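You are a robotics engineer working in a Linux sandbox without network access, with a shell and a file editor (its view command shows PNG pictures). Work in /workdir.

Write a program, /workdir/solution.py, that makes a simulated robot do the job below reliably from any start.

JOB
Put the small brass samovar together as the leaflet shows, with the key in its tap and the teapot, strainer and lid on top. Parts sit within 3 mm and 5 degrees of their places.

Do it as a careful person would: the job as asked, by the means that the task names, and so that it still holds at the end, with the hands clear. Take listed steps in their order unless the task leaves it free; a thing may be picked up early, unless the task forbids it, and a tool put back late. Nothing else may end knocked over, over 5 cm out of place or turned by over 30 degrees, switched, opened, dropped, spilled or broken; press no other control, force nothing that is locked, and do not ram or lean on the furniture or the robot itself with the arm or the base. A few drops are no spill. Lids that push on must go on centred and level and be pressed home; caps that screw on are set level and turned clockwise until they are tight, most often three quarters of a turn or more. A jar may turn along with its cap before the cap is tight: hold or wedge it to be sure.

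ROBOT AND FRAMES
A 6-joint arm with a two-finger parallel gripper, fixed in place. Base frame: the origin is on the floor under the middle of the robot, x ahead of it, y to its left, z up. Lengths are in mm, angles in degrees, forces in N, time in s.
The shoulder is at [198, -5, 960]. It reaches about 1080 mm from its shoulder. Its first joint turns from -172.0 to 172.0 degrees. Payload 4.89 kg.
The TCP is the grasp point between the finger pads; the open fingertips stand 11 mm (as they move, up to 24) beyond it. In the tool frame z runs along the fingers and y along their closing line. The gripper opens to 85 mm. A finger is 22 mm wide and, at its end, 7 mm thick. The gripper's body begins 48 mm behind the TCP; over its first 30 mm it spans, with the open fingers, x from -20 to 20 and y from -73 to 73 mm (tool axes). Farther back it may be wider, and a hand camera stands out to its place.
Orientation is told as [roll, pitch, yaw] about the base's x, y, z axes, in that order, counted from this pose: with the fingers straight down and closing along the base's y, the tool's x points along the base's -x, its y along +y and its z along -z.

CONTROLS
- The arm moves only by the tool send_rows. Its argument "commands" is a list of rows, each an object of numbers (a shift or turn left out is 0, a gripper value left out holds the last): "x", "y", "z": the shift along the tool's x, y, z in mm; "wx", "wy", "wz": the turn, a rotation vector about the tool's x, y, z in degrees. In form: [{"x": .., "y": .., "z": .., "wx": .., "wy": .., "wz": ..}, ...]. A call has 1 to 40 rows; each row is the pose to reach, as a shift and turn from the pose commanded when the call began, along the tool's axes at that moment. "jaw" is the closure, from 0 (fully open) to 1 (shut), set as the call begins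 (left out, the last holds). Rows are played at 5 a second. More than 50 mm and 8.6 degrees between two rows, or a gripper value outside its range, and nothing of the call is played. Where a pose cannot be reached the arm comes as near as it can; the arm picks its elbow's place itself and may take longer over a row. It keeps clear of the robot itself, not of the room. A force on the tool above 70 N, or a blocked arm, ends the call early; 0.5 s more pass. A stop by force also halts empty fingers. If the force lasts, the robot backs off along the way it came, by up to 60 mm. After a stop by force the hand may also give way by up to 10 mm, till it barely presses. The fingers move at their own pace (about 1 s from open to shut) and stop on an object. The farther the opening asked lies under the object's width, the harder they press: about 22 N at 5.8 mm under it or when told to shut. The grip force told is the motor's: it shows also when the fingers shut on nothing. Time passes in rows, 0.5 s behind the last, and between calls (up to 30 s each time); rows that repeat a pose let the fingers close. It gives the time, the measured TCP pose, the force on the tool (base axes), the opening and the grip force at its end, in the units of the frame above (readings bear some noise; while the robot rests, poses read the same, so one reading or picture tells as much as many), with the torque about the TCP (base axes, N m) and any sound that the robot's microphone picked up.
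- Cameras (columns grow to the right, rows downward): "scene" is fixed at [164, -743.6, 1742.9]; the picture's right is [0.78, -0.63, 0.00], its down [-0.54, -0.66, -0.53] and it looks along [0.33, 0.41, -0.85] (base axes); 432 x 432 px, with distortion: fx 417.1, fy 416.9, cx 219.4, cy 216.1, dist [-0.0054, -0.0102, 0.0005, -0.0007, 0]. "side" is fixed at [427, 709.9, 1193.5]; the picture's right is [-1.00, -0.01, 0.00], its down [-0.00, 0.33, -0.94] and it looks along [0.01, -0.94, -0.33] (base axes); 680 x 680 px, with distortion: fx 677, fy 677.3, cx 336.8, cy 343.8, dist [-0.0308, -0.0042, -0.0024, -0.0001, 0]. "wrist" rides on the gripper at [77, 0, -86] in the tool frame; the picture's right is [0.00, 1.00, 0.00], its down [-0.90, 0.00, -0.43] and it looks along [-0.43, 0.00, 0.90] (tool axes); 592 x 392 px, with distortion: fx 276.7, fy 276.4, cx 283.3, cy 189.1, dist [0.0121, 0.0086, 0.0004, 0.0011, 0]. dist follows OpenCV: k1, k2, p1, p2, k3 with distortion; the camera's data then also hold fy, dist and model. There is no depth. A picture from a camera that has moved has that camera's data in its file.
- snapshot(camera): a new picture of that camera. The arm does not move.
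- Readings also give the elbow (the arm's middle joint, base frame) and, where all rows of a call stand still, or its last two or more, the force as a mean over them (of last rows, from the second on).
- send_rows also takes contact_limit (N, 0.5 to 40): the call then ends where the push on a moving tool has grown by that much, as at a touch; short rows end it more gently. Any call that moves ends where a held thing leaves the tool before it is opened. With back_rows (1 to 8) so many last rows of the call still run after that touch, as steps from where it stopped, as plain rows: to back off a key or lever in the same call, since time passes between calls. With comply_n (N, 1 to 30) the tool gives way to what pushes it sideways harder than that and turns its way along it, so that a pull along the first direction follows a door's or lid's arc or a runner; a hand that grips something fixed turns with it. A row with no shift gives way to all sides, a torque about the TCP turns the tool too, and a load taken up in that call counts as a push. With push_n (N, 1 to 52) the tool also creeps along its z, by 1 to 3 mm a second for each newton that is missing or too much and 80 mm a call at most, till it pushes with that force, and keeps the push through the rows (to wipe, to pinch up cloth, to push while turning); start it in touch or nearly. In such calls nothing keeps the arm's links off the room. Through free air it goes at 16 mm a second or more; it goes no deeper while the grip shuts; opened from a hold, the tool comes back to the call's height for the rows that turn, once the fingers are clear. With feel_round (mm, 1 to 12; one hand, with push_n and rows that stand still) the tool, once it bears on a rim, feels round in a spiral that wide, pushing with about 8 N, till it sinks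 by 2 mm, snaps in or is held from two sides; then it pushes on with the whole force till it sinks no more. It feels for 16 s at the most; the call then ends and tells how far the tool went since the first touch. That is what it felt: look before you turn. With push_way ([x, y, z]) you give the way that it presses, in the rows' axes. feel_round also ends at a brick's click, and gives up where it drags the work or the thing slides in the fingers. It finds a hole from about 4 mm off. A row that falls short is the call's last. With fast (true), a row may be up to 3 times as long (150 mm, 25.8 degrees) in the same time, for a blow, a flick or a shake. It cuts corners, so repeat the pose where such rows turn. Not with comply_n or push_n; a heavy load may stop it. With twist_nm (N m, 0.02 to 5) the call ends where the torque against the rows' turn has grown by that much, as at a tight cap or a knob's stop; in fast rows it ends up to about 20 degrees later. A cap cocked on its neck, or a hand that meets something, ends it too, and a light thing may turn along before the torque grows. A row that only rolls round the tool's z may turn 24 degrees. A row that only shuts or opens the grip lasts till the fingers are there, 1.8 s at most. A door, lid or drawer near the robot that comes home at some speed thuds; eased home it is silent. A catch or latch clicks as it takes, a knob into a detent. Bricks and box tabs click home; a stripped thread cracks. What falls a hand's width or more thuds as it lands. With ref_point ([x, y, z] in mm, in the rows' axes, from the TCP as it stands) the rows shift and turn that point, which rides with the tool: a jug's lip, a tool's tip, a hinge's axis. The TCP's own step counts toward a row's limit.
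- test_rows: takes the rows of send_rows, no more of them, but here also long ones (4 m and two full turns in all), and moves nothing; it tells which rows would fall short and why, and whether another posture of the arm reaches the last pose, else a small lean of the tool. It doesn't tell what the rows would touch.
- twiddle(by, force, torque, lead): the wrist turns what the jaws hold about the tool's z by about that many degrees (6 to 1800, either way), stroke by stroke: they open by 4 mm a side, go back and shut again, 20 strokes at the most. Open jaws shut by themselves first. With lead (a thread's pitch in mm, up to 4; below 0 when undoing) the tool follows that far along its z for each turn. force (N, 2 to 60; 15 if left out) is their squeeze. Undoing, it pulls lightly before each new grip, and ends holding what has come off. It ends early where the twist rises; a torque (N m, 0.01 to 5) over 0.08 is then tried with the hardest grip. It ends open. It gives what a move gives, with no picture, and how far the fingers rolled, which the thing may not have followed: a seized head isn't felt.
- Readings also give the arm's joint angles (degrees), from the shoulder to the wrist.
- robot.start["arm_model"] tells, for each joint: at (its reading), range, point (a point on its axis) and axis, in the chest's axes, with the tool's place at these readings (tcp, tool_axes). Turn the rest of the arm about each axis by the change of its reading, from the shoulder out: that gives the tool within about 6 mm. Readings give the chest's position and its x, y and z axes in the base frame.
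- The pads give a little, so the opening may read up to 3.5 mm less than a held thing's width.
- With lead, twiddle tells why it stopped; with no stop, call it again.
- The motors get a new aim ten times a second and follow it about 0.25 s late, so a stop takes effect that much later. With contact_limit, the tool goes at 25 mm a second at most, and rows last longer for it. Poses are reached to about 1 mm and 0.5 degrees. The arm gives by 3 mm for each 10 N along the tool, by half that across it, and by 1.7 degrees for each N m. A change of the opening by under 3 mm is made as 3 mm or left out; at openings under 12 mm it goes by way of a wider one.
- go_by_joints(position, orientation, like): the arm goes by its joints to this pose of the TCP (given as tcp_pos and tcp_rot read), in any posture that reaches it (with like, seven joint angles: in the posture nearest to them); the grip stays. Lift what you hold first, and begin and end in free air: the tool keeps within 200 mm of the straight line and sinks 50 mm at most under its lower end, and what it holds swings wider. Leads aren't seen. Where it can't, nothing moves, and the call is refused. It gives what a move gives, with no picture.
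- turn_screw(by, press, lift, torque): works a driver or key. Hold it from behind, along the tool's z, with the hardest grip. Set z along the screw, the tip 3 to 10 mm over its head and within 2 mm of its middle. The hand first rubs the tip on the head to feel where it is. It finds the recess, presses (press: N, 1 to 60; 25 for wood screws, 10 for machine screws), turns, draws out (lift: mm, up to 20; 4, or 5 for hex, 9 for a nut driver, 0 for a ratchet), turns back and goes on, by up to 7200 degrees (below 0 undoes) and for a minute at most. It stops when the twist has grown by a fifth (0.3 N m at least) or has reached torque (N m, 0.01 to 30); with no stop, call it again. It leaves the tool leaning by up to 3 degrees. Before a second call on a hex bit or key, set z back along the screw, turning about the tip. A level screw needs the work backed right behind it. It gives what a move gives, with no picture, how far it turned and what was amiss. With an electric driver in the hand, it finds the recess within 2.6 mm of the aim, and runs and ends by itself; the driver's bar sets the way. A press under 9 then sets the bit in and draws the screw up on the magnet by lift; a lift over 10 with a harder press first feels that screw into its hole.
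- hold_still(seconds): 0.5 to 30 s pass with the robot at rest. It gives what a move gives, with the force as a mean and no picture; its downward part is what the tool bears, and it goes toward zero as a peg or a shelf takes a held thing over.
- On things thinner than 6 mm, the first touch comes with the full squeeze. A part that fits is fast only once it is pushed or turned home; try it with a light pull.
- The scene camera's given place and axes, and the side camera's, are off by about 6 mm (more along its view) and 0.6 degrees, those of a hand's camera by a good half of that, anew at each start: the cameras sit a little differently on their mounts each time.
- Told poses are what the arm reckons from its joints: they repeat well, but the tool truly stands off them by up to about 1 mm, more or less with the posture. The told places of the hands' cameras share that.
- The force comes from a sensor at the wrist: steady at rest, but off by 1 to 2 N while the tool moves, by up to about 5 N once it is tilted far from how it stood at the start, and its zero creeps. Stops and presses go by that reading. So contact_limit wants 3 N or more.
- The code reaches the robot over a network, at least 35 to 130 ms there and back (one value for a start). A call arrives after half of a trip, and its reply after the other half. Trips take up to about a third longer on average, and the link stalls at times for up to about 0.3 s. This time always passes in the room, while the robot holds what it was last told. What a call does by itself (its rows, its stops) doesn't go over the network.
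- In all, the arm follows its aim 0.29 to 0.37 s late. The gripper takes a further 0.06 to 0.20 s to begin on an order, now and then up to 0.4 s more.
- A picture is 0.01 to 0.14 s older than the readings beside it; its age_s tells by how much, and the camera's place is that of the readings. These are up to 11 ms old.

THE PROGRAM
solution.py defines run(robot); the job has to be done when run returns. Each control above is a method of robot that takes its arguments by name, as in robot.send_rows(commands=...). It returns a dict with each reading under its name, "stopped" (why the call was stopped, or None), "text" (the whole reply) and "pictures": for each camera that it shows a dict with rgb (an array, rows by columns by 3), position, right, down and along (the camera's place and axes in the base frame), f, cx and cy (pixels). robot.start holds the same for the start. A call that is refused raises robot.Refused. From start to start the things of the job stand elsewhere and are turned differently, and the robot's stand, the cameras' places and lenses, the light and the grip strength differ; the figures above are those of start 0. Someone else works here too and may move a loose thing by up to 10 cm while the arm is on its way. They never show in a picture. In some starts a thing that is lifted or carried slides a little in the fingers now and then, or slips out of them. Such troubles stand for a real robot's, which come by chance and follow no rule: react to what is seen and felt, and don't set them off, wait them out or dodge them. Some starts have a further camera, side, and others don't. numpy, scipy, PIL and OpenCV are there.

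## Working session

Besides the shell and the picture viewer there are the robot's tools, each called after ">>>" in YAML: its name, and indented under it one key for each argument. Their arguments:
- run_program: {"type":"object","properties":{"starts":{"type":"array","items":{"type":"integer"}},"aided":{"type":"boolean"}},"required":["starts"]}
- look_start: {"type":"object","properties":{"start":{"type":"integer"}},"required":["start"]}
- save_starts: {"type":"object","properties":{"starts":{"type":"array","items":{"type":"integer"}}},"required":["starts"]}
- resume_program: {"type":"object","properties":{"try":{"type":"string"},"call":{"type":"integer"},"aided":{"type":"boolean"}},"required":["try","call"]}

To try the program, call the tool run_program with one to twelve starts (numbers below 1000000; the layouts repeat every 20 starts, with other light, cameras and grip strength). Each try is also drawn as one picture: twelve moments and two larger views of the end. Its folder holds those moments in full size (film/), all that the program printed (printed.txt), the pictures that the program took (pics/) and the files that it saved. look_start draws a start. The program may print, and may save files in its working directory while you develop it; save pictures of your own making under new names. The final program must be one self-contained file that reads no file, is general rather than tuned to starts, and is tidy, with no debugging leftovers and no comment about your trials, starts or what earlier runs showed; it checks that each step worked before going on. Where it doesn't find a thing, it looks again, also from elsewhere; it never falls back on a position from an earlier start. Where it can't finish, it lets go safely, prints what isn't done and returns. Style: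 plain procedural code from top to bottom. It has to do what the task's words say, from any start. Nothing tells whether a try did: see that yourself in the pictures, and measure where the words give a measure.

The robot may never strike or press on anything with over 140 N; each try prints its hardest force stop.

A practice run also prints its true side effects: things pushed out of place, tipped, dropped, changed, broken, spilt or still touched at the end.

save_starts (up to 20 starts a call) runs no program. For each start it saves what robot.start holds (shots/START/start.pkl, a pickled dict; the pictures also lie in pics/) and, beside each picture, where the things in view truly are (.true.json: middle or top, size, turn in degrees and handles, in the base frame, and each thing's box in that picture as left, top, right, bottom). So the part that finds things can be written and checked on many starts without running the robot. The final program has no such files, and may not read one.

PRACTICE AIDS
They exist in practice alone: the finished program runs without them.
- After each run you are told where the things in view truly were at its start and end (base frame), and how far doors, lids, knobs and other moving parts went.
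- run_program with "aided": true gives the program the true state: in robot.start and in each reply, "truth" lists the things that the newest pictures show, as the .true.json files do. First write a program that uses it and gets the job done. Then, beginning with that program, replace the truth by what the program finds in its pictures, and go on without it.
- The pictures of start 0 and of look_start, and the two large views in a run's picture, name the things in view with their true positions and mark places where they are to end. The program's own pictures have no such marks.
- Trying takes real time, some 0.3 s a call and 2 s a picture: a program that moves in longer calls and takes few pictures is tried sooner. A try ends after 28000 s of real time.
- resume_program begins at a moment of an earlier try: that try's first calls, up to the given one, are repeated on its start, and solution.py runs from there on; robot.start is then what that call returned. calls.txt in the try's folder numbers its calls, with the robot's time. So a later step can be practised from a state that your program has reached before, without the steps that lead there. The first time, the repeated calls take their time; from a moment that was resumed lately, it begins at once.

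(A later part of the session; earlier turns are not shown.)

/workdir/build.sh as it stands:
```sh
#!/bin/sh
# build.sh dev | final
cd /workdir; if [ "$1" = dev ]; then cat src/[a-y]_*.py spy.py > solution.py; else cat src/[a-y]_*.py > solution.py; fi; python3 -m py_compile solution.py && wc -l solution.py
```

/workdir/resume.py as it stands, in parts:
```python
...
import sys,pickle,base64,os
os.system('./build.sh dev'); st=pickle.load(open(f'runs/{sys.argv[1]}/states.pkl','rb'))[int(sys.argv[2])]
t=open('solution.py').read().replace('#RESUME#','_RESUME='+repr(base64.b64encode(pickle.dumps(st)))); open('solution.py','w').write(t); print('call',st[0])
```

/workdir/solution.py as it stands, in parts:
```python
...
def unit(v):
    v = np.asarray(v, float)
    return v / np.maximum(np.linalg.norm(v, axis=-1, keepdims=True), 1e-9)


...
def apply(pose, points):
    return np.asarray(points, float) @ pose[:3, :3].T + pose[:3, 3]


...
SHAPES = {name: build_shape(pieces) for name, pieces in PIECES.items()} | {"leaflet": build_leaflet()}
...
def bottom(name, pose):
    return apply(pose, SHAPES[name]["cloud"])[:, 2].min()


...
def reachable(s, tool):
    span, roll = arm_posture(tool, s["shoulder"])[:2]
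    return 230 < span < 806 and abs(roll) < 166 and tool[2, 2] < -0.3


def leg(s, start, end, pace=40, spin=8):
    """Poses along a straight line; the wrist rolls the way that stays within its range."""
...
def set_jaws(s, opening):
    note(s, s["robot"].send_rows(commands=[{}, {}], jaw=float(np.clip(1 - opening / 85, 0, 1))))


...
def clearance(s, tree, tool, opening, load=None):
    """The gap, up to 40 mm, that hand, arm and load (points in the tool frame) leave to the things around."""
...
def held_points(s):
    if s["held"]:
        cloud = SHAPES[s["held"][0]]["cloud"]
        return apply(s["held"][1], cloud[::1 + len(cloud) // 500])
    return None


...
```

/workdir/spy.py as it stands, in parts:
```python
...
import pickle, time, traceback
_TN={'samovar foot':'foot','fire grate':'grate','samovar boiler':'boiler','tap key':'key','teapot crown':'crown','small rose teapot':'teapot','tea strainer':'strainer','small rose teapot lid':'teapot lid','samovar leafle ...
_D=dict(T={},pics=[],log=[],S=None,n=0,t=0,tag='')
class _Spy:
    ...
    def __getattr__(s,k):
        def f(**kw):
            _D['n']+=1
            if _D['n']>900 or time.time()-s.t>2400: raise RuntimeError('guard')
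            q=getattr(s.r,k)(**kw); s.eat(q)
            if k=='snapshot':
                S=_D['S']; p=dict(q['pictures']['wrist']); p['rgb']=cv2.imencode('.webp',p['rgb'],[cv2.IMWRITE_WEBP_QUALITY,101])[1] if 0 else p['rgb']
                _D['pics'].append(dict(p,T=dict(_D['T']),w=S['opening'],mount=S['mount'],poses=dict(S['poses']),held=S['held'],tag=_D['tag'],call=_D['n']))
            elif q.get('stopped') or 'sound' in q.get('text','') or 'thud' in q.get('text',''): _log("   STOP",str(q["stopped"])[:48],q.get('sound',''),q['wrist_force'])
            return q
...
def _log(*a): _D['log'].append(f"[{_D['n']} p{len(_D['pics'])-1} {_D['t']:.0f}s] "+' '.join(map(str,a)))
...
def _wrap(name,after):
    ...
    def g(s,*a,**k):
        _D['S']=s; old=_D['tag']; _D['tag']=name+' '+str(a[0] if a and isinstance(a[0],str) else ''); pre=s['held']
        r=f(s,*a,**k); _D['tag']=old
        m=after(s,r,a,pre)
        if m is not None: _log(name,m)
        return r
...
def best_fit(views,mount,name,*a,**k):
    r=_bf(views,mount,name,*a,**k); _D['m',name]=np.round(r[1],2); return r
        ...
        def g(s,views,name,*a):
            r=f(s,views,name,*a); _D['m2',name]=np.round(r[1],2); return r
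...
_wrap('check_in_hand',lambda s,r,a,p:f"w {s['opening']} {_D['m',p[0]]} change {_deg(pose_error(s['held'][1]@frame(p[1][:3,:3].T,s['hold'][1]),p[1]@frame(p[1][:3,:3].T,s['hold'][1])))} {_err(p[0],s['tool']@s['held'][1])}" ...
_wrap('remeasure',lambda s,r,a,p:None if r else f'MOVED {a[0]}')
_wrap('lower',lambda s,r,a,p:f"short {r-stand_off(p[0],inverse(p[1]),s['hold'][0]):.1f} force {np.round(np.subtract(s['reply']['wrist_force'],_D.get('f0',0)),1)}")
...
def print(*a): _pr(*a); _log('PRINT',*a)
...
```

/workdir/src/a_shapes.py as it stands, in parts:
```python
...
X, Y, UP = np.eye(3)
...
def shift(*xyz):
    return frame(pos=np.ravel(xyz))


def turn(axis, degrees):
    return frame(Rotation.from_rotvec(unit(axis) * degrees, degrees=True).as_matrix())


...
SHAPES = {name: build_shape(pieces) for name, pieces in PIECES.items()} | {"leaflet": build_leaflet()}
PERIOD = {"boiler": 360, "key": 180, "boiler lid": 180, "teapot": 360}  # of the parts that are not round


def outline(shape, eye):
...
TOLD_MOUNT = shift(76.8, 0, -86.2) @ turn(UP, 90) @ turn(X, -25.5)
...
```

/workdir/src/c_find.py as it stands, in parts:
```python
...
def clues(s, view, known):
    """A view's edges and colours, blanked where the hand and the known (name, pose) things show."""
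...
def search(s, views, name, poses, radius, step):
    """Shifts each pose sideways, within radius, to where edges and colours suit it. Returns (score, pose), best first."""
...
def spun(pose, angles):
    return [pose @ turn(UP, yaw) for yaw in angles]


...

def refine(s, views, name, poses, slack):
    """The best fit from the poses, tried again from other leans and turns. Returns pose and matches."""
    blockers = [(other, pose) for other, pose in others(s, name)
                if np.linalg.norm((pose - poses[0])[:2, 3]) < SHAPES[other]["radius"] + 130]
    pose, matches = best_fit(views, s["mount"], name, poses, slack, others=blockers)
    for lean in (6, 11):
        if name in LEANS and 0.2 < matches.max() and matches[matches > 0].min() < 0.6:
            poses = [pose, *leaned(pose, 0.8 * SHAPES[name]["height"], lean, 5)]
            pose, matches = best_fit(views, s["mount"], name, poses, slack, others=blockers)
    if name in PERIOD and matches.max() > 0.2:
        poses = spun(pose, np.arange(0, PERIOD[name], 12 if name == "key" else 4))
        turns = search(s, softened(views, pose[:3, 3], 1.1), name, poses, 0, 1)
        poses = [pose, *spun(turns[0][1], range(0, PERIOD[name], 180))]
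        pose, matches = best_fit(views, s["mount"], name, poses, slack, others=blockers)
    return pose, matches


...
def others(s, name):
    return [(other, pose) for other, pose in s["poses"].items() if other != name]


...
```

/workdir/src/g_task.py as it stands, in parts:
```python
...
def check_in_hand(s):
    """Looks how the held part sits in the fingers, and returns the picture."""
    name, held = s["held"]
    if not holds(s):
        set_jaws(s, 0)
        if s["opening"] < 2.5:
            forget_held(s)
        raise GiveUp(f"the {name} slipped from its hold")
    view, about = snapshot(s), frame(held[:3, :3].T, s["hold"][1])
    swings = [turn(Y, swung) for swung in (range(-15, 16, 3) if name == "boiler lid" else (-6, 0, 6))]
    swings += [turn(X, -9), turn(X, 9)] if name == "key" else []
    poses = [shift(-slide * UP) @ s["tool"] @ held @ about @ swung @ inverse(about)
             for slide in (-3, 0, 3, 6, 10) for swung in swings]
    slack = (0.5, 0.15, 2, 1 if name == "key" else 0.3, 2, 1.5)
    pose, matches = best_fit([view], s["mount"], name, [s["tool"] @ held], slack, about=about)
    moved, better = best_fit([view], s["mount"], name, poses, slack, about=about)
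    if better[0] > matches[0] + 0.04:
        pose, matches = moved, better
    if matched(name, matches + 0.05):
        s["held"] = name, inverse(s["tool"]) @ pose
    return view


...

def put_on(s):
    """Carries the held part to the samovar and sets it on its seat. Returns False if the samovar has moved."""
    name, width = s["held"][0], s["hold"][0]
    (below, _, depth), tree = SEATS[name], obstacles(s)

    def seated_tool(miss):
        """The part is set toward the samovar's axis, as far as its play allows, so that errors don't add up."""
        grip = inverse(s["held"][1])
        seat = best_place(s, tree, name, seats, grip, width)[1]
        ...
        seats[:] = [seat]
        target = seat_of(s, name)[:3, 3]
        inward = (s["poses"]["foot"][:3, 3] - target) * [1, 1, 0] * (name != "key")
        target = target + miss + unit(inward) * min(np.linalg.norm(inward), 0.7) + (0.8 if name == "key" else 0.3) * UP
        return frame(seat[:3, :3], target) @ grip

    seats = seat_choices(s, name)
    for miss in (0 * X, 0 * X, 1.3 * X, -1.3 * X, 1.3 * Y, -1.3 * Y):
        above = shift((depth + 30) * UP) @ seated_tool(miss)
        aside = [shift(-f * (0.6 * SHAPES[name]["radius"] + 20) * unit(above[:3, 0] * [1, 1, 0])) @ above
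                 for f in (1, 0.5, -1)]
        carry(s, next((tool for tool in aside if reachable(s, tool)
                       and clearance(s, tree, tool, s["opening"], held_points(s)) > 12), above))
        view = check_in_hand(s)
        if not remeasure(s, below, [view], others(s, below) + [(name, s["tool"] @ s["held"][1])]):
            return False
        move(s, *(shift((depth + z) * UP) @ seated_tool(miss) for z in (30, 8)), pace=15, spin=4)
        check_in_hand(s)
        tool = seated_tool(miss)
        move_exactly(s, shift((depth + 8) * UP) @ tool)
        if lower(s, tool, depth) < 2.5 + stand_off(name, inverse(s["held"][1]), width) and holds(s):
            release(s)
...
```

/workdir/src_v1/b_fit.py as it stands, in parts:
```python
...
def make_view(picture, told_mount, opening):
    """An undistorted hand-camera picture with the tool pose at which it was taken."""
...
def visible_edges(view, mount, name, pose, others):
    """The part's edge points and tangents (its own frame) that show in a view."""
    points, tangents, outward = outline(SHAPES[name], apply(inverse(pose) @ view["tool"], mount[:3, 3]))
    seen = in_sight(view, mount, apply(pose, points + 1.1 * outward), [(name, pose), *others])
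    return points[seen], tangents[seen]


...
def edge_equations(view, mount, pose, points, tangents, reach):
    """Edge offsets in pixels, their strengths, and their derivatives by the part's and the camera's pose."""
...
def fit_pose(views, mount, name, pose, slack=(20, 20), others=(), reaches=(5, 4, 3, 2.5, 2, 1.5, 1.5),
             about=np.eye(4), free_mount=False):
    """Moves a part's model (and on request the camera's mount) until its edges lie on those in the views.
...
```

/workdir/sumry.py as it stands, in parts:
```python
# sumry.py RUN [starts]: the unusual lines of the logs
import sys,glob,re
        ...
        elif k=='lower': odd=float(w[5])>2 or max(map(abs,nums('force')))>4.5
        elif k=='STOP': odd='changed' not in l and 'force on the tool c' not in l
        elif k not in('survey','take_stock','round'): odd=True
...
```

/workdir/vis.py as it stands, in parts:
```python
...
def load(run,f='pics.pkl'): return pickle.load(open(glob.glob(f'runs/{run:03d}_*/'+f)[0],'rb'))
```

View /tmp/s68.png

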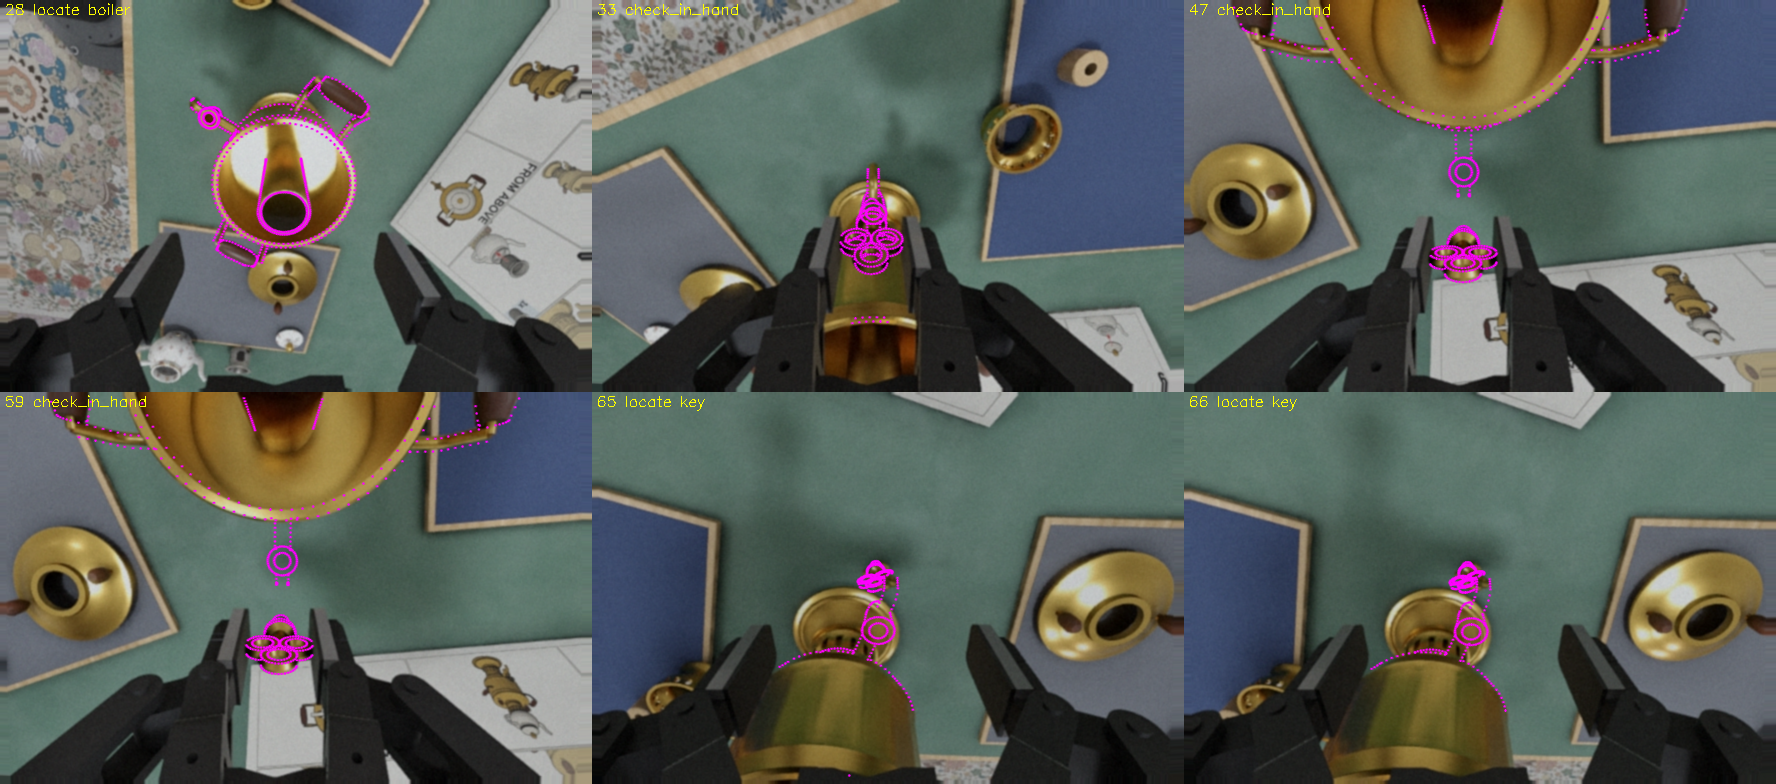

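View /tmp/show.png

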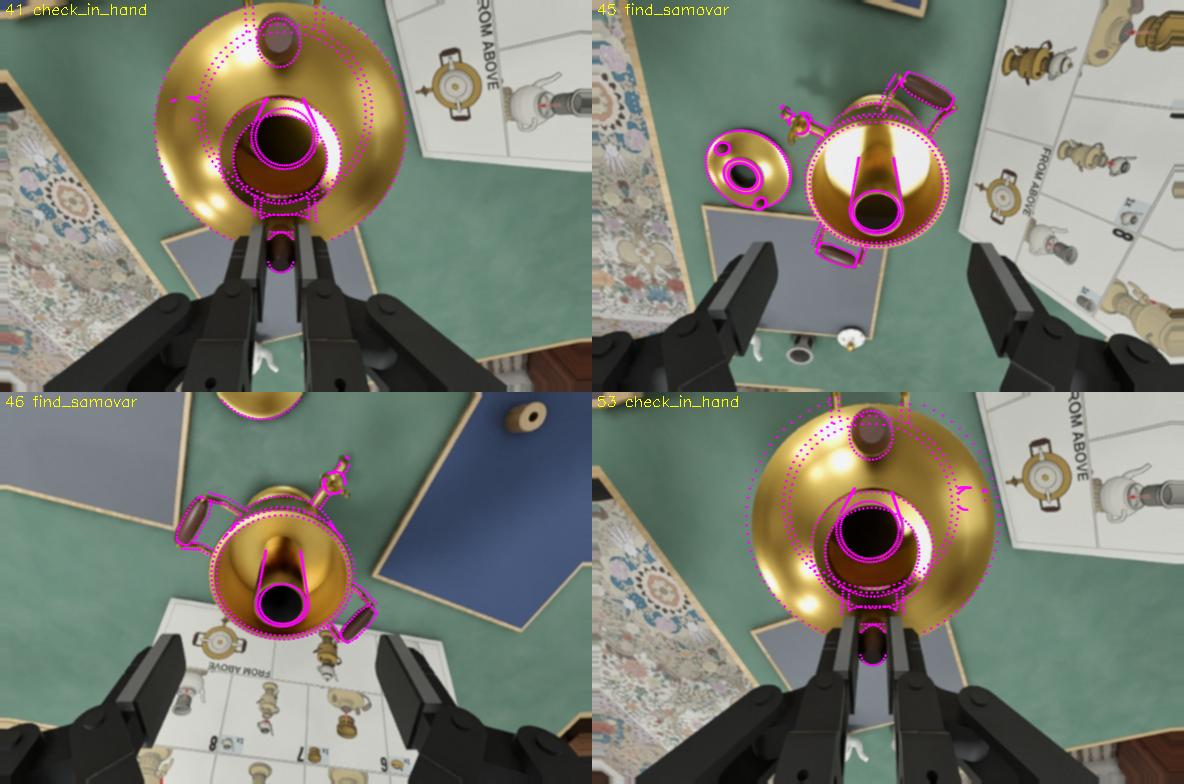

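```bash
cd /workdir && export OMP_NUM_THREADS=1 OPENBLAS_NUM_THREADS=1 && cat > t17.py <<'EOF'
exec(open('dev.py').read())
for run,ks in (('016_start62',(45,46)),('016_start68',(37,38))):
    S,pics=pickle.load(open(f'runs/{run}/pics.pkl','rb'))
    s=dict(S); s['poses']=dict(pics[ks[0]]['poses']); s['fallen']=set()
    views=[clues(s,make_view(pics[k],TOLD_MOUNT,85),[]) for k in ks]
    for yaw in (0,180):
        p0=s['poses']['boiler']@turn(UP,yaw)
        pose,m,_=fit_pose(views,s['mount'],'boiler',p0,(4,4,1,1,1,10),others(s,'boiler'))
        print(run,yaw,m,[len(visible_edges(v,s['mount'],'boiler',pose,others(s,'boiler'))[0]) for v in views], search(s,views,'boiler',[pose],0,1)[0][0])
        for v in views:
            P,T=visible_edges(v,s['mount'],'boiler',pose,others(s,'boiler'))
            o,w,_=edge_equations(v,s['mount'],pose,P,T,1.5); g=w*np.exp(-(o/.9)**2); tap=P[:,1]<-57
            print('   tap',tap.sum(),g[tap].mean() if tap.any() else 0,'rest',g[~tap].mean())
EOF
python3 t17.py
```

```text
016_start62 0 [0.62995403 0.65033495] [660, 675] 0.34430223906526686
   tap 65 0.5329545408862972 rest 0.6619704264766388
   tap 77 0.3367807331591293 rest 0.6963250251675415
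016_start62 180 [0.60928333 0.70735052] [641, 596] 0.33900461948793736
   tap 49 0.07633194618591749 rest 0.6698946716056027
   tap 0 0 rest 0.7063683401152959
016_start68 0 [0.49205161 0.49803788] [711, 716] 0.3464108971828917
   tap 118 0.6268438794885223 rest 0.4903050998923594
   tap 117 0.5886049188638791 rest 0.5164765511643824
016_start68 180 [0.4893675  0.49927763] [629, 599] 0.3083687645286197
   tap 37 0.15635485331285684 rest 0.5349294649378432
   tap 0 0 rest 0.5461395804433493
```

```bash
cd /workdir && for d in runs/01[0-6]*; do grep -H -B1 -A1 "left the tool" $d/log.txt 2>/dev/null | sed 's/runs\///; s/log.txt//' | tr -s ' ' | cut -c1-130; done | head -70
```

```text
013_start61/-[130 p40 251s] check_in_hand w 48.0 [0.75] change [ 0.1 -0. -0. 0. -0.3 0.2] err[0.3 0.7 0.5] tilt 0.4/0 dyaw 0.2
013_start61/:[131 p40 256s] STOP stopped in row 17: the held thing left the tool; the commanded pose is now the measured one [0.5,
013_start61/-[132 p41 256s] check_in_hand LOST w 8.4
014_start62/-[142 p47 273s] check_in_hand w 48.0 [0.71] change [-0. -0.2 0. 0.1 0. 0. ] err[1.3 0.2 0.8] tilt 0.2/0 dyaw 0.7
014_start62/:[143 p47 275s] STOP stopped in row 5: the held thing left the tool; [-0.1, -0.2, 0.3]
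014_start62/-[144 p48 275s] check_in_hand LOST w 3.5
--
014_start62/-[165 p56 308s] check_in_hand w 48.0 [0.72] change [-0.1 -0.1 0. 0. -0.1 0.2] err[0.6 0.2 0.4] tilt 0.2/0 dyaw 0.6
014_start62/:[166 p56 311s] STOP stopped in row 9: the held thing left the tool; [-0.5, -0.7, 0.9]
014_start62/-[167 p57 311s] check_in_hand LOST w 4.7
--
014_start62/-[188 p65 344s] check_in_hand w 48.0 [0.69] change [ 0.1 -0.2 -0.1 0.1 -0.1 0.1] err[ 0.9 -0.1 0.7] tilt 0.2/0 dyaw -0
014_start62/:[189 p65 346s] STOP stopped in row 4: the held thing left the tool; [-0.1, -0.5, 0.4]
014_start62/-[190 p66 346s] check_in_hand LOST w 0.0
--
014_start62/-[263 p86 470s] check_in_hand w 47.2 [0.65] change [ 0.1 0. -0.2 -0. -0.2 0.2] err[ 0.9 -0.3 0.1] tilt 0.3/0 dyaw 0.3
014_start62/:[264 p86 474s] STOP stopped in row 12: the held thing left the tool; [-0.6, -0.1, 0.6]
014_start62/-[265 p87 474s] check_in_hand LOST w 2.3
--
014_start62/-[278 p91 493s] check_in_hand w 47.2 [0.61] change [ 0.1 -0.1 -0.3 0.3 -0.2 -0. ] err[ 0.6 0.9 -0.5] tilt 0.5/0 dyaw -
014_start62/:[279 p91 495s] STOP stopped in row 5: the held thing left the tool; [0.0, -0.6, 0.1]
014_start62/-[280 p92 495s] check_in_hand LOST w 0.0
--
014_start62/-[292 p96 514s] check_in_hand w 47.2 [0.64] change [ 0.1 -0. -0.2 0. -0.1 0.1] err[1.1 0.6 0.3] tilt 0.3/0 dyaw 0.5
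014_start62/:[293 p96 520s] STOP stopped in row 26: the held thing left the tool; [-0.2, -0.8, 0.3]
014_start62/-[294 p97 520s] check_in_hand LOST w 21.1
014_start64/-[66 p24 147s] check_in_hand w 36.0 [0.56] change [ 0.1 0. -0. -0.2 0.1 -0.1] err[ 0.9 -0.3 -0. ] tilt 0.3/0 dyaw -0.1
014_start64/:[67 p24 149s] STOP stopped in row 5: the held thing left the tool; [-0.3, 0.1, -0.2]
014_start64/-[68 p25 149s] check_in_hand LOST w 0.0
014_start67/-[132 p40 256s] check_in_hand w 46.4 [0.67] change [-0.2 -0.1 -0.1 -0. -0.2 -0.5] err[1. 0.4 0.9] tilt 9.2/10 dyaw -0.
014_start67/:[133 p40 258s] STOP stopped in row 3: the held thing left the tool; [0.4, 0.5, 0.1]
014_start67/-[134 p41 258s] check_in_hand LOST w 12.8
014_start71/-[160 p48 298s] check_in_hand w 58.0 [0.57] change [ 0.1 0. -0.3 -0. -0.1 -0. ] err[-0.6 -0.1 -0.3] tilt 0.1/0 dyaw -0
014_start71/:[161 p48 301s] STOP stopped in row 12: the held thing left the tool; [0.0, -0.4, 0.9]
014_start71/-[162 p49 301s] check_in_hand LOST w 12.0
015_start64/-[114 p43 260s] None w 14.0 [0.7] [-1.1 1.2 -0.7 0.1 -0.2 -1.4] tilt 0 fz -1.6
015_start64/:[115 p43 263s] STOP stopped in row 8: the held thing left the tool; [-0.1, -0.2, 0.1]
015_start64/-[116 p44 263s] stopped in row 8: w 0.0 [0.13] [-0.8 0.8 9.8 -0.2 9.6 -1.3] tilt 6 fz -0.4
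--
015_start64/-[201 p74 425s] None w 48.0 [0.7] [-0.3 0.4 -0.2 0. -0.2 0.5] tilt 0 fz -1.1
015_start64/:[202 p74 426s] STOP stopped in row 6: the held thing left the tool; [0.0, -0.3, 0.1]
015_start64/-[203 p75 426s] stopped in row 6: w 14.8 [0.09] [-0.3 0.4 3. 0.2 0.3 -0.1] tilt 0 fz -0.1
016_start61/-[158 p48 304s] check_in_hand w 58.1 [0.65] change [ 0.4 -0. -0.7 -0.1 -0.1 -0. ] err[0.3 0.5 0.4] tilt 14.3/15 dyaw -
016_start61/:[159 p48 310s] STOP stopped in row 12: the held thing left the tool; [-0.5, 0.1, -0.1]
016_start61/-[160 p48 311s] forget_held tool [ 638. -159. 839.]
--
016_start61/-[222 p66 435s] check_in_hand w 57.6 [0.67] change [ 0.3 -0.1 -0.7 0. -0.1 -0. ] err[0.3 1. 0. ] tilt 0.3/0 dyaw -0.0
016_start61/:[223 p66 441s] STOP stopped in row 16: the held thing left the tool; [-0.7, 0.7, -0.5]
016_start61/-[224 p66 442s] forget_held tool [ 682. -173. 892.]
016_start65/-[73 p24 154s] check_in_hand w 36.0 [0.55] change [-0.1 0.1 -0.1 -0.3 -0. -0.1] err[-0.9 -1.4 0.3] tilt 0.3/0 dyaw 0.6
016_start65/:[74 p24 156s] STOP stopped in row 4: the held thing left the tool; [-0.3, 0.2, -0.8]
016_start65/-[75 p24 157s] forget_held tool [715. 162. 938.]
--
016_start65/-[144 p44 281s] plan_move lean 0 pick 0 direct True cost 7 w 14 depth 10.0 open 28
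016_start65/:[152 p45 294s] STOP stopped in row 4: the held thing left the tool; [-0.3, -0.4, -1.3]
016_start65/-[153 p45 295s] forget_held tool [ 711. -482. 816.]
```

```bash
cd /workdir && python3 - <<'EOF'
import re
def sub(f,a,b):
    t=open(f).read(); assert t.count(a)==1,(f,a,t.count(a)); open(f,'w').write(t.replace(a,b))
sub('src/c_find.py','''        poses = [pose, *spun(turns[0][1], range(0, PERIOD[name], 180))]
        pose, matches = best_fit(views, s["mount"], name, poses, slack, others=blockers)
    return pose, matches
''','''        fits = [best_fit(views, s["mount"], name, [turned], slack, others=blockers)
                for turned in [pose, *spun(turns[0][1], range(0, PERIOD[name], 180))]]
        pose, matches = max(fits, key=lambda fit: fit[1].sum() + limb_support(s, views, name, fit[0], blockers) / 60)
    return pose, matches
''')
sub('src/c_find.py','''def refine(s,''','''def limb_support(s, views, name, pose, blockers):
    """How many edge points of tap, spout and handles are found in the views, less those that are missed."""
    support = 0
    for view in views if name in BODY_RADIUS else []:
        points, tangents = visible_edges(view, s["mount"], name, pose, blockers)
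        limb = np.hypot(*points[:, :2].T) > BODY_RADIUS[name]
        if limb.any():
            offset, weight, _ = edge_equations(view, s["mount"], pose, points[limb], tangents[limb], 1.5)
            support += np.sum(weight * np.exp(-(offset / 0.9) ** 2) - 0.2)
    return support


def refine(s,''')
sub('src/a_shapes.py','''  # of the parts that are not round
''','''  # of the parts that are not round
BODY_RADIUS = {"boiler": 57, "teapot": 42}  # beyond it lie the limbs that tell front from back
''')
EOF
export OMP_NUM_THREADS=1 OPENBLAS_NUM_THREADS=1; cat > t17.py <<'EOF'
exec(open('dev.py').read())
for d in sorted(glob.glob('runs/016*')+glob.glob('runs/014*')):
    S,pics=pickle.load(open(d+'/pics.pkl','rb')); out=[]
    for k,p in enumerate(pics[:-2]):
        for n in('boiler','teapot'):
            if p['tag'] in('locate '+n,'inspect '+n) and pics[k+1]['tag']==p['tag'] and pics[k+2]['tag']!=p['tag'] or (n=='boiler' and p['tag'].startswith('find_sam') and pics[k+1]['tag']==p['tag'] and pics[k+2]['tag']!=p['tag']):
                s=dict(S); s['poses']=dict(p['poses']); s['fallen']=set(); s['mount']=p['mount']
                if n not in s['poses'] or 'cloth' not in s: continue
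                t=p['T'][n]; views=[clues(s,make_view(pics[j],TOLD_MOUNT,85),[]) for j in(k,k+1)]
                p0=shift(t['centre'])@turn(UP,t['yaw'])@shift(*{'boiler':[0,24.5],'teapot':[2,0]}[n],-t['size'][2]/2); r=[]
                for yaw in(0,180):
                    pose,m=best_fit(views,s['mount'],n,[p0@turn(UP,yaw)],(3,3),others=others(s,n))
                    r.append((m.sum(),limb_support(s,views,n,pose,others(s,n))))
                out.append(f"{n[0]} {r[0][0]-r[1][0]:.2f}/{r[0][1]-r[1][1]:.0f}")
    print(d[5:],' | '.join(out),flush=True)
EOF
python3 t17.py
```

```text
014_start62 b 0.21/66 | b 0.25/92 | t 0.13/44 | t 0.13/42 | t 0.23/69 | t 0.02/7 | t 0.02/7 | t 0.04/12 | t 0.01/6
014_start63 b 0.17/76 | b 0.10/102 | t 0.16/46 | t 0.10/25
014_start64 b 0.06/114 | b 0.04/120 | b 0.09/89 | t 0.20/57 | t 0.19/54
014_start65 b 0.22/74 | b 0.08/55 | t 0.15/43 | t 0.14/41
014_start66 b 0.21/65 | b 0.04/116 | t -0.04/-7 | t 0.15/44
014_start67 b 0.11/105 | b 0.07/109 | t 0.17/51 | t 0.17/49
014_start68 b 0.19/87 | b 0.13/73 | t 0.16/42 | t 0.13/45
014_start69 b 0.07/60 | b 0.11/96 | t 0.19/56 | t 0.15/44
014_start70 b 0.06/124 | b 0.09/121
014_start71 b 0.08/91 | b 0.00/102
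014_start72 b 0.22/98 | b 0.05/116 | t 0.18/46 | t 0.14/40
014_start73 b 0.13/86 | b 0.05/101 | t 0.16/50 | t 0.18/54
016_start4 b 0.06/118 | b 0.08/115 | t 0.20/52 | t 0.13/39
016_start61 b 0.08/64 | b 0.07/48 | t 0.19/49 | t 0.17/48 | t 0.15/36
016_start62 b 0.21/65 | b 0.09/91 | b 0.08/17 | t 0.12/41 | t 0.16/47
016_start65 b 0.22/71 | b 0.22/87 | b 0.07/54 | t 0.16/46 | t 0.17/45
016_start68 b 0.18/77 | b 0.12/69 | b -0.01/89 | b -0.01/84
016_start70 b 0.06/122 | b -0.02/73 | t 0.18/29 | t 0.15/26
```

```bash
cd /workdir && python3 - <<'EOF'
def sub(f,a,b):
    t=open(f).read(); assert t.count(a)==1,(f,a,t.count(a)); open(f,'w').write(t.replace(a,b))
sub('src/g_task.py','''        above = shift((depth + 30) * UP) @ seated_tool(miss)
        aside = [shift(-f * (0.6 * SHAPES[name]["radius"] + 20) * unit(above[:3, 0] * [1, 1, 0])) @ above
                 for f in (1, 0.5, -1)]
        carry(s, next((tool for tool in aside if reachable(s, tool)
                       and clearance(s, tree, tool, s["opening"], held_points(s)) > 12), above))
''','''        carry(s, overlook(s, tree, below, shift((depth + 30) * UP) @ seated_tool(miss)))
''')
sub('src/g_task.py','''def put_on(s):''','''def overlook(s, tree, below, above):
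    """A pose near the one above the seat, from which the part below shows well past the held part."""
    (name, held), choices = s["held"], []
    for radius, bearing in [(0, 0), *product((30, 55, 80), range(0, 360, 45))]:
        tool = shift(radius * apply(turn(UP, bearing), X)) @ above
        if radius == 0 or reachable(s, tool) and clearance(s, tree, tool, s["opening"], held_points(s)) > 12:
            view, blockers = dict(s["view"], tool=tool, opening=s["opening"]), others(s, below) + [(name, tool @ held)]
            choices.append((radius, len(visible_edges(view, s["mount"], below, s["poses"][below], blockers)[0]), tool))
    enough = 0.65 * max(count for _, count, _ in choices)
    return min((choice for choice in choices if choice[1] >= enough), key=lambda c: (c[0], -c[1]))[2]


def put_on(s):''')
sub('spy.py','''_wrap('remeasure',lambda s,r,a,p:None if r else f'MOVED {a[0]}')''','''_fp=fit_pose
def fit_pose(views,mount,name,*a,**k):
    r=_fp(views,mount,name,*a,**k); _D['fp']=np.round(r[1],2); return r
_wrap('remeasure',lambda s,r,a,p:f"{'ok' if r else 'MOVED'} {a[0]} {_D['fp']} n {[len(visible_edges(v,s['mount'],a[0],s['poses'][a[0]],a[2])[0]) for v in a[1]]}")
_DROP=None
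#DROP#
if _DROP:
    _mv=move; _cr=carry
    def carry(s,goal):
        n=s['held'][0]; done=_D.setdefault('dropped',set()); rng=_D.setdefault('rng',np.random.default_rng(int(abs(s['poses']['foot'][0,3]*100))))
        if n in _DROP['parts'] and n not in done and _D['tag'].startswith('put_on'):
            done.add(n)
            if rng.random()<_DROP['p']: _D['dropat']=rng.uniform(*_DROP['range'])
        return _cr(s,goal)
    def move(s,*goals,**k):
        f=_D.pop('dropat',None)
        if f is None: return _mv(s,*goals,**k)
        poses=[q for a,b in zip((s['tool'],*goals),goals) for q in leg(s,a,b,36,8)]; i=int(np.clip(f*len(poses),1,len(poses)-1))
        _mv(s,*[g for g,c in zip(goals,np.cumsum([len(leg(s,a,b,36,8)) for a,b in zip((s['tool'],*goals),goals)])) if c<=i],poses[i-1],**k)
        q=s['tool']@s['held'][1]; _log('FORCED',s['held'][0],f"h {bottom(s['held'][0],q)-s['table']:.0f} r {np.linalg.norm((q-s['poses']['foot'])[:2,3]):.0f}")
        _mv(s,poses[min(i+1,len(poses)-1)],opening=min(85,s['opening']+16),pace=18); set_jaws(s,0)
        return 'the held thing left the tool\'''')
sub('sumry.py',"""        elif k=='STOP':""","""        elif k=='remeasure': odd='MOVED' in l or not min(map(float,re.search(r'\\[([^\\]]*)\\] n',l.split('remeasure')[1])[1].split()))>0.36
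        elif k=='STOP':""")
EOF
cat > drop.py <<'EOF'
# drop.py p lo hi parts... : dev build that drops parts on purpose
import sys,os
os.system('./build.sh dev'); parts=[a.replace('_',' ') for a in sys.argv[4:]] or ['grate','boiler','key','boiler lid','crown','teapot','strainer','teapot lid']
t=open('solution.py').read().replace('#DROP#','_DROP='+repr(dict(p=float(sys.argv[1]),range=(float(sys.argv[2]),float(sys.argv[3])),parts=parts))); open('solution.py','w').write(t)
EOF
python3 drop.py 1 0.1 0.7; python3 -m py_compile solution.py; grep -c _DROP solution.py
```

```text
1564 solution.py
5
```

```bash
cd /workdir && sed -i 's/>900 or time.time()-s.t>2400/>1500 or time.time()-s.t>4000/' spy.py && python3 drop.py 1 0.1 0.7
```

```text
1564 solution.py
```

>>> run_program:
  starts: [0,14,15,16]
  aided: true

```text
start 0: the program ran to its end; ended at 1245 s after 469 calls; force stops 0; side effects: none; picture: runs/017_start0/film.png
truly, at the start (base frame, mm): samovar foot middle [617.0, -257.0, 763.0], turned 7.0 degrees; fire grate middle [408.0, -433.0, 763.0], turned 145.0 degrees; samovar boiler middle [444.0, 132.0, 819.0], turned -72.0 degrees; tap key middle [444.0, -68.0, 774.0], turned 157.0 degrees; boiler lid middle [550.0, -427.0, 768.0], turned -80.0 degrees; teapot crown middle [572.0, -100.0, 767.0], turned 168.0 degrees; small rose teapot middle [468.0, -654.0, 781.0], turned 97.0 degrees; tea strainer middle [556.0, -641.0, 767.0], turned -91.0 degrees; small rose teapot lid middle [646.0, -700.0, 761.0], turned -42.0 degrees
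truly, at the end (base frame, mm): samovar foot middle [617.0, -257.0, 763.0], turned 7.0 degrees; fire grate middle [617.0, -258.0, 793.0], turned -104.0 degrees; samovar boiler middle [593.0, -249.0, 872.0], turned -110.0 degrees; tap key middle [543.0, -230.0, 852.0], turned -111.0 degrees; boiler lid middle [617.0, -257.0, 919.0], turned -110.0 degrees; teapot crown middle [598.0, -180.0, 762.0], turned -39.0 degrees; small rose teapot middle [468.0, -654.0, 781.0], turned 97.0 degrees; tea strainer middle [556.0, -641.0, 767.0], turned -91.0 degrees; small rose teapot lid middle [646.0, -700.0, 761.0], turned -42.0 degrees; blue felt board middle [534.0, 16.0, 755.0], turned -98.0 degrees; samovar leaflet middle [841.0, -264.0, 873.0], turned -98.0 degrees
Trying again: the grate slipped from its hold.
Trying again: the boiler slipped from its hold.
Trying again: the key slipped from its hold.
Trying again: the boiler lid slipped from its hold.
Trying again: the crown slipped from its hold.
Trying again: there is no clear way for the crown.
Trying again: there is no clear way for the crown.
Trying again: there is no clear way for the crown.
Trying again: there is no clear way for the crown.
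Trying again: there is no clear way for the crown.
Trying again: there is no clear way for the crown.
Trying again: there is no clear way for the crown.
Trying again: there is no clear way for the crown.
Trying again: there is no clear way for the crown.
Stopped: the crown could not be put on. Not put on: crown, teapot, strainer, teapot lid.

start 14: the program ran to its end; ended at 680 s after 376 calls; force stops 0; side effects: none; picture: runs/017_start14/film.png
truly, at the start (base frame, mm): samovar foot middle [577.0, -175.0, 763.0], turned 83.0 degrees; fire grate middle [539.0, -318.0, 766.0], turned -128.0 degrees; samovar boiler middle [642.0, 66.0, 819.0], turned -177.0 degrees; tap key middle [593.0, 274.0, 774.0], turned 46.0 degrees; boiler lid middle [655.0, -338.0, 768.0], turned -85.0 degrees; teapot crown middle [453.0, 282.0, 763.0], turned 120.0 degrees; small rose teapot middle [500.0, -469.0, 781.0], turned 92.0 degrees; tea strainer middle [623.0, -466.0, 767.0], turned 27.0 degrees; small rose teapot lid middle [706.0, -474.0, 765.0], turned -85.0 degrees; grey felt board middle [601.0, -403.0, 744.0], turned -85.0 degrees
truly, at the end (base frame, mm): samovar foot middle [577.0, -175.0, 763.0], turned 83.0 degrees; fire grate middle [577.0, -174.0, 793.0], turned -119.0 degrees; samovar boiler middle [552.0, -165.0, 872.0], turned -110.0 degrees; tap key middle [650.0, 279.0, 754.0], turned -172.0 degrees; boiler lid middle [655.0, -338.0, 768.0], turned -85.0 degrees; teapot crown middle [452.0, 282.0, 763.0], turned 120.0 degrees; small rose teapot middle [500.0, -469.0, 781.0], turned 92.0 degrees; tea strainer middle [623.0, -466.0, 767.0], turned 27.0 degrees; small rose teapot lid middle [706.0, -474.0, 765.0], turned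 -85.0 degrees; blue felt board middle [591.0, 153.0, 755.0], turned -90.0 degrees; brass weight of 500 g middle [700.0, 650.0, 779.0], turned 90.0 degrees
Trying again: the grate slipped from its hold.
Trying again: the boiler slipped from its hold.
Trying again: the key slipped from its hold.
Trying again: the fingers did not get hold of the key.
Trying again: the fingers did not get hold of the key.
Trying again: the key was not found.
Trying again: the fingers did not get hold of the key.
Trying again: the hand has no room to take the key.
Trying again: the fingers did not get hold of the key.
Trying again: the fingers did not get hold of the key.
Trying again: the fingers did not get hold of the key.
Trying again: the fingers did not get hold of the key.
Stopped: the key could not be put on. Not put on: key, boiler lid, crown, teapot, strainer, teapot lid.

start 15: the program ran to its end; ended at 1354 s after 654 calls; force stops 0; side effects: none; picture: runs/017_start15/film.png
truly, at the start (base frame, mm): samovar foot middle [495.0, -193.0, 763.0], turned -165.0 degrees; fire grate middle [380.0, -337.0, 766.0], turned 142.0 degrees; samovar boiler middle [530.0, 34.0, 819.0], turned 114.0 degrees; tap key middle [372.0, 215.0, 765.0], turned 177.0 degrees; boiler lid middle [537.0, -393.0, 768.0], turned 177.0 degrees; teapot crown middle [363.0, 136.0, 767.0], turned 150.0 degrees; small rose teapot middle [505.0, -563.0, 781.0], turned -87.0 degrees; tea strainer middle [604.0, -606.0, 763.0], turned -11.0 degrees; small rose teapot lid middle [590.0, -540.0, 765.0], turned -93.0 degrees; grey felt board middle [496.0, -455.0, 744.0], turned -93.0 degrees
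truly, at the end (base frame, mm): samovar foot middle [495.0, -193.0, 763.0], turned -165.0 degrees; fire grate middle [496.0, -193.0, 793.0], turned 124.0 degrees; samovar boiler middle [400.0, -196.0, 819.0], turned 174.0 degrees; tap key middle [372.0, 215.0, 765.0], turned 177.0 degrees; boiler lid middle [537.0, -393.0, 768.0], turned 177.0 degrees; teapot crown middle [363.0, 136.0, 767.0], turned 150.0 degrees; small rose teapot middle [505.0, -563.0, 781.0], turned -87.0 degrees; tea strainer middle [604.0, -606.0, 763.0], turned -11.0 degrees; small rose teapot lid middle [590.0, -540.0, 765.0], turned -93.0 degrees; grey felt board middle [496.0, -455.0, 744.0], turned -93.0 degrees; blue felt board middle [471.0, 75.0, 755.0], turned -90.0 degrees
Trying again: the grate slipped from its hold.
Trying again: the grate slipped from its hold.
Trying again: the boiler slipped from its hold.
Trying again: the boiler was not found.
Trying again: the boiler was not found.
Trying again: the boiler was not found.
Trying again: the boiler was not found.
Trying again: the boiler was not found.
Trying again: the boiler was not found.
Trying again: the boiler was not found.
Trying again: the boiler was not found.
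Trying again: the boiler was not found.
Stopped: the boiler could not be put on. Not put on: boiler, key, boiler lid, crown, teapot, strainer, teapot lid.

start 16: the program ran to its end; ended at 1014 s after 538 calls; force stops 0; side effects: none; picture: runs/017_start16/film.png
truly, at the start (base frame, mm): samovar foot middle [734.0, -137.0, 763.0], turned -160.0 degrees; fire grate middle [498.0, -307.0, 766.0], turned 33.0 degrees; samovar boiler middle [722.0, 72.0, 819.0], turned 138.0 degrees; tap key middle [552.0, 304.0, 765.0], turned -166.0 degrees; boiler lid middle [676.0, -330.0, 768.0], turned -90.0 degrees; teapot crown middle [494.0, 169.0, 763.0], turned 175.0 degrees; small rose teapot middle [546.0, -433.0, 781.0], turned -90.0 degrees; tea strainer middle [645.0, -508.0, 767.0], turned -78.0 degrees; small rose teapot lid middle [730.0, -441.0, 765.0], turned -167.0 degrees
truly, at the end (base frame, mm): samovar foot middle [734.0, -137.0, 763.0], turned -160.0 degrees; fire grate middle [735.0, -137.0, 793.0], turned 114.0 degrees; samovar boiler middle [635.0, 22.0, 807.0], turned 157.0 degrees; tap key middle [552.0, 304.0, 765.0], turned -166.0 degrees; boiler lid middle [676.0, -330.0, 768.0], turned -90.0 degrees; teapot crown middle [494.0, 169.0, 763.0], turned 175.0 degrees; small rose teapot middle [546.0, -433.0, 781.0], turned -90.0 degrees; tea strainer middle [645.0, -508.0, 767.0], turned -78.0 degrees; small rose teapot lid middle [730.0, -441.0, 765.0], turned -167.0 degrees; blue felt board middle [650.0, 168.0, 755.0], turned -90.0 degrees; samovar leaflet middle [985.0, -92.0, 873.0], turned -89.0 degrees; grey felt board middle [616.0, -390.0, 744.0], turned -90.0 degrees
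Trying again: the grate slipped from its hold.
Trying again: the boiler slipped from its hold.
Trying again: the boiler was not found.
Trying again: the boiler was not found.
Trying again: the boiler was not found.
Trying again: the boiler was not found.
Trying again: the boiler was not found.
Trying again: the boiler was not found.
Trying again: the boiler was not found.
Trying again: the boiler was not found.
Trying again: the boiler was not found.
Stopped: the boiler could not be put on. Not put on: boiler, key, boiler lid, crown, teapot, strainer, teapot lid.
```

```bash
cd /workdir && python3 sumry.py 017 0 | cut -c1-150 | head -32; python3 sumry.py 017 14 | cut -c1-150 | head -24; python3 sumry.py 017 15 16 | cut -c1-150 | grep -v "survey\|not found"
```

```text
== runs/017_start0 Stopped: the crown could not be put on. Not put on: crown, teapot, strainer, teapot lid.
   grate | [42 p16 106s] FORCED grate h 42 r 272
   grate | [45 p16 110s] forget_held tool [ 435. -412. 838.]
   grate | [45 p16 110s] PRINT Trying again: the grate slipped from its hold.
   grate | [53 p20 124s] locate grate [0.69 0.73] err[-0.5 -0.4 -7. ] tilt 179.1/0 dyaw 0.0
   grate | [53 p20 124s] plan_move lean 110 pick 69 direct False cost 133 w 56 depth 15.0 open 70
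   grate | [62 p22 148s] check_in_hand w 55.2 [0.78] change [-0. 0. -0.3 -0. -0.4 -0.4] err[-0.4 -0.8 -7.3] tilt 178.7/0 dyaw -0.0
   grate | [64 p23 154s] check_in_hand w 55.2 [0.89] change [-0.3 -0. 0.4 -0. -0.1 -0.1] err[ 3.7 -6.8 0.4] tilt 89.9/89 dyaw 0.0
   grate | [68 p23 162s] lower short 0.0 force [-7.7 -2.2 -5.8]
   grate | [70 p23 166s] put_down tool [ 465. -268. 830.]
   grate | [78 p27 180s] locate grate [0.65 0.64] err[-0.3 -1.1 0.7] tilt 89.7/90 dyaw 0.0
   grate | [78 p27 180s] plan_move lean 60 pick 30 direct False cost 73 w 56 depth 15.0 open 70
   grate | [95 p30 219s] lower short 1.1 force [ 6.7 -0.3 5.5]
   grate | [97 p30 223s] put_down tool [ 512. -244. 796.]
   grate | [101 p32 230s] locate grate [0.72 0.71] err[-0.3 -0.9 0.4] tilt 0.3/0 dyaw 0.0
   grate | [127 p38 274s] locate grate [0.73 0.74] seat [0.8 0.7 0.4 0. ] err[-0. -0.4 0.9] tilt 0.4/0 dyaw -0.0
   boiler | [141 p42 298s] FORCED boiler h 100 r 246
   boiler | [142 p42 299s] STOP None [0.1, -0.1, -0.5]
   boiler | [144 p42 302s] forget_held tool [ 543. -100. 974.]
   boiler | [144 p42 302s] PRINT Trying again: the boiler slipped from its hold.
   boiler | [178 p52 360s] locate boiler [0.67 0.68] seat [0.4 0.6 0.1 0. ] err[ 0.7 -0.6 0.2] tilt 0.1/0 dyaw 0.5
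   boiler | [178 p52 360s] remeasure ok grate [nan nan] n [0, 0]
   key | [182 p54 368s] plan_move lean 5 pick 5 direct True cost 88 w 30 depth 8.0 open 44
   key | [192 p56 411s] FORCED key h 68 r 243
   key | [195 p56 415s] forget_held tool [ 467. -102. 868.]
   key | [195 p56 415s] PRINT Trying again: the key slipped from its hold.
   key | [203 p60 430s] plan_move lean 20 pick 20 direct True cost 79 w 30 depth 18.0 open 38
   key | [229 p66 501s] locate key [0.55 0.78] seat [0.4 0.5 0.6 0.4] err[-0.2 -0.5 -0.3] tilt 0.6/0 dyaw 0.1
   boiler lid | [242 p70 526s] FORCED boiler lid h 122 r 179
   boiler lid | [243 p70 528s] STOP None [0.3, -0.2, -0.6]
   boiler lid | [245 p70 531s] forget_held tool [ 425. -311. 966.]
   boiler lid | [245 p70 531s] PRINT Trying again: the boiler lid slipped from its hold.
== runs/017_start14 Stopped: the key could not be put on. Not put on: key, boiler lid, crown, teapot, strainer, teapot lid.
   grate | [42 p16 104s] FORCED grate h 65 r 115
   grate | [45 p16 109s] forget_held tool [ 584. -228. 841.]
   grate | [45 p16 109s] PRINT Trying again: the grate slipped from its hold.
   grate | [79 p26 162s] locate grate [0.73 0.74] seat [0.5 0.3 0.3 0. ] err[ 0.8 -0.3 0.4] tilt 0.3/0 dyaw 0.0
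   boiler | [93 p30 186s] FORCED boiler h 62 r 226
   boiler | [96 p30 190s] forget_held tool [642. 5. 944.]
   boiler | [96 p30 190s] PRINT Trying again: the boiler slipped from its hold.
   boiler | [130 p40 249s] locate boiler [0.67 0.68] seat [1.1 0.5 0.2 0. ] err[ 2.4 -1.2 -0.2] tilt 0.2/0 dyaw 0.1
   boiler | [130 p40 249s] remeasure ok grate [nan nan] n [0, 0]
   key | [144 p44 276s] FORCED key h 61 r 449
   key | [147 p44 281s] forget_held tool [576. 205. 840.]
   key | [147 p44 281s] PRINT Trying again: the key slipped from its hold.
   key | [172 p56 317s] survey
   key | [197 p68 359s] survey
   key | [201 p70 376s] locate key [0.54 0.37] err[ 2.1 -1.7 -5.2] tilt 104.1/116 dyaw 4.5
   key | [201 p70 376s] plan_move lean 95 pick 9 direct False cost 157 w 30 depth 3.0 open 44
   key | [209 p71 389s] PRINT Trying again: the fingers did not get hold of the key.
   key | [217 p75 404s] locate key [0.48 0.33] err[ 2.7 -1.5 -6.1] tilt 98.3/116 dyaw 6.4
   key | [217 p75 404s] plan_move lean 100 pick 3 direct False cost 166 w 30 depth 3.0 open 44
   key | [225 p76 416s] PRINT Trying again: the fingers did not get hold of the key.
   key | [254 p90 459s] survey
   key | [279 p102 503s] survey
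   key | [287 p106 525s] PRINT Trying again: the key was not found.
== runs/017_start15 Stopped: the boiler could not be put on. Not put on: boiler, key, boiler lid, crown, teapot, strainer, teapot lid.
   grate | [40 p15 104s] STOP stopped in row 4: the held thing left the tool; [0.0, 0.5, 0.1]
   grate | [41 p15 105s] STOP stopped in row 2: the held thing left the tool; [0.1, -0.6, 0.2]
   grate | [41 p15 105s] forget_held tool [ 380. -338. 806.]
   grate | [41 p15 105s] PRINT Trying again: the grate slipped from its hold.
   grate | [49 p19 119s] locate grate [0.69 0.74] err[ 0.1 0.8 -8.1] tilt 179.4/0 dyaw -0.0
   grate | [49 p19 119s] plan_move lean 115 pick 66 direct False cost 134 w 56 depth 15.0 open 70
   grate | [56 p21 140s] check_in_hand w 55.6 [0.78] change [ 0.2 -0.1 -0.1 0. -0.9 0.3] err[ 0. -0.2 -6.9] tilt 179.5/0 dyaw 0.0
   grate | [58 p22 145s] check_in_hand w 55.6 [0.88] change [-0.2 -0. 0.3 -0. 0.1 -0.1] err[ 4. -6.2 -0.5] tilt 90.1/90 dyaw -0.0
   grate | [64 p22 158s] put_down tool [ 608. -233. 827.]
   grate | [72 p26 172s] locate grate [0.59 0.65] err[ 0.6 0.4 -0.2] tilt 89.8/90 dyaw 0.0
   grate | [72 p26 172s] plan_move lean 65 pick 25 direct False cost 80 w 56 depth 14.0 open 70
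   grate | [91 p29 217s] put_down tool [ 644. -230. 792.]
   grate | [95 p31 225s] locate grate [0.7 0.73] err[ 0.5 0.1 -0.3] tilt 0.3/0 dyaw 0.0
   grate | [103 p33 239s] FORCED grate h 42 r 151
   grate | [106 p33 244s] forget_held tool [ 613. -182. 835.]
   grate | [106 p33 244s] PRINT Trying again: the grate slipped from its hold.
   grate | [114 p37 259s] locate grate [0.65 0.75] err[ 0.2 0.3 -0.1] tilt 179.8/180 dyaw 0.0
   grate | [114 p37 259s] plan_move lean 115 pick 65 direct False cost 135 w 56 depth 15.0 open 70
   grate | [122 p39 285s] check_in_hand w 55.6 [0.86] change [ 0.1 -0. 1. 0. -1.7 0.3] err[-0.3 1.2 -0.6] tilt 179.2/180 dyaw -0.0
   grate | [130 p40 303s] put_down tool [663. 47. 828.]
   grate | [138 p44 318s] locate grate [0.56 0.61] err[ 0.4 0.6 -1.1] tilt 89.9/90 dyaw 0.0
   grate | [138 p44 318s] plan_move lean 65 pick 25 direct False cost 88 w 56 depth 14.0 open 70
   grate | [154 p47 359s] put_down tool [729. 135. 791.]
   grate | [158 p49 367s] locate grate [0.62 0.68] err[ 0.3 1. -0.8] tilt 0.2/0 dyaw 0.0
   grate | [186 p55 413s] locate grate [0.67 0.67] seat [0.7 0.1 0.3 0. ] err[-0.3 0.9 -0.5] tilt 0.3/0 dyaw 0.0
   boiler | [200 p59 438s] FORCED boiler h 81 r 129
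   boiler | [203 p59 443s] forget_held tool [476. -85. 956.]
   boiler | [203 p59 443s] PRINT Trying again: the boiler slipped from its hold.
   boiler | [653 p275 1351s] PRINT Stopped: the boiler could not be put on. Not put on: boiler, key, boiler lid, crown, teapot, strainer, teapot lid.
== runs/017_start16 Stopped: the boiler could not be put on. Not put on: boiler, key, boiler lid, crown, teapot, strainer, teapot lid.
   grate | [40 p16 105s] FORCED grate h 69 r 160
   grate | [43 p16 110s] forget_held tool [ 671. -208. 840.]
   grate | [43 p16 110s] PRINT Trying again: the grate slipped from its hold.
   grate | [78 p26 170s] locate grate [0.67 0.74] seat [0.7 0.4 0.4 0. ] err[0.4 0.2 0.2] tilt 0.4/0 dyaw 0.0
   boiler | [92 p30 196s] FORCED boiler h 101 r 127
   boiler | [93 p30 198s] STOP None [1.0, -0.3, 0.3]
   boiler | [95 p30 200s] forget_held tool [738. -39. 973.]
   boiler | [95 p30 200s] PRINT Trying again: the boiler slipped from its hold.
   boiler | [537 p242 1010s] PRINT Stopped: the boiler could not be put on. Not put on: boiler, key, boiler lid, crown, teapot, strainer, teapot lid.
```

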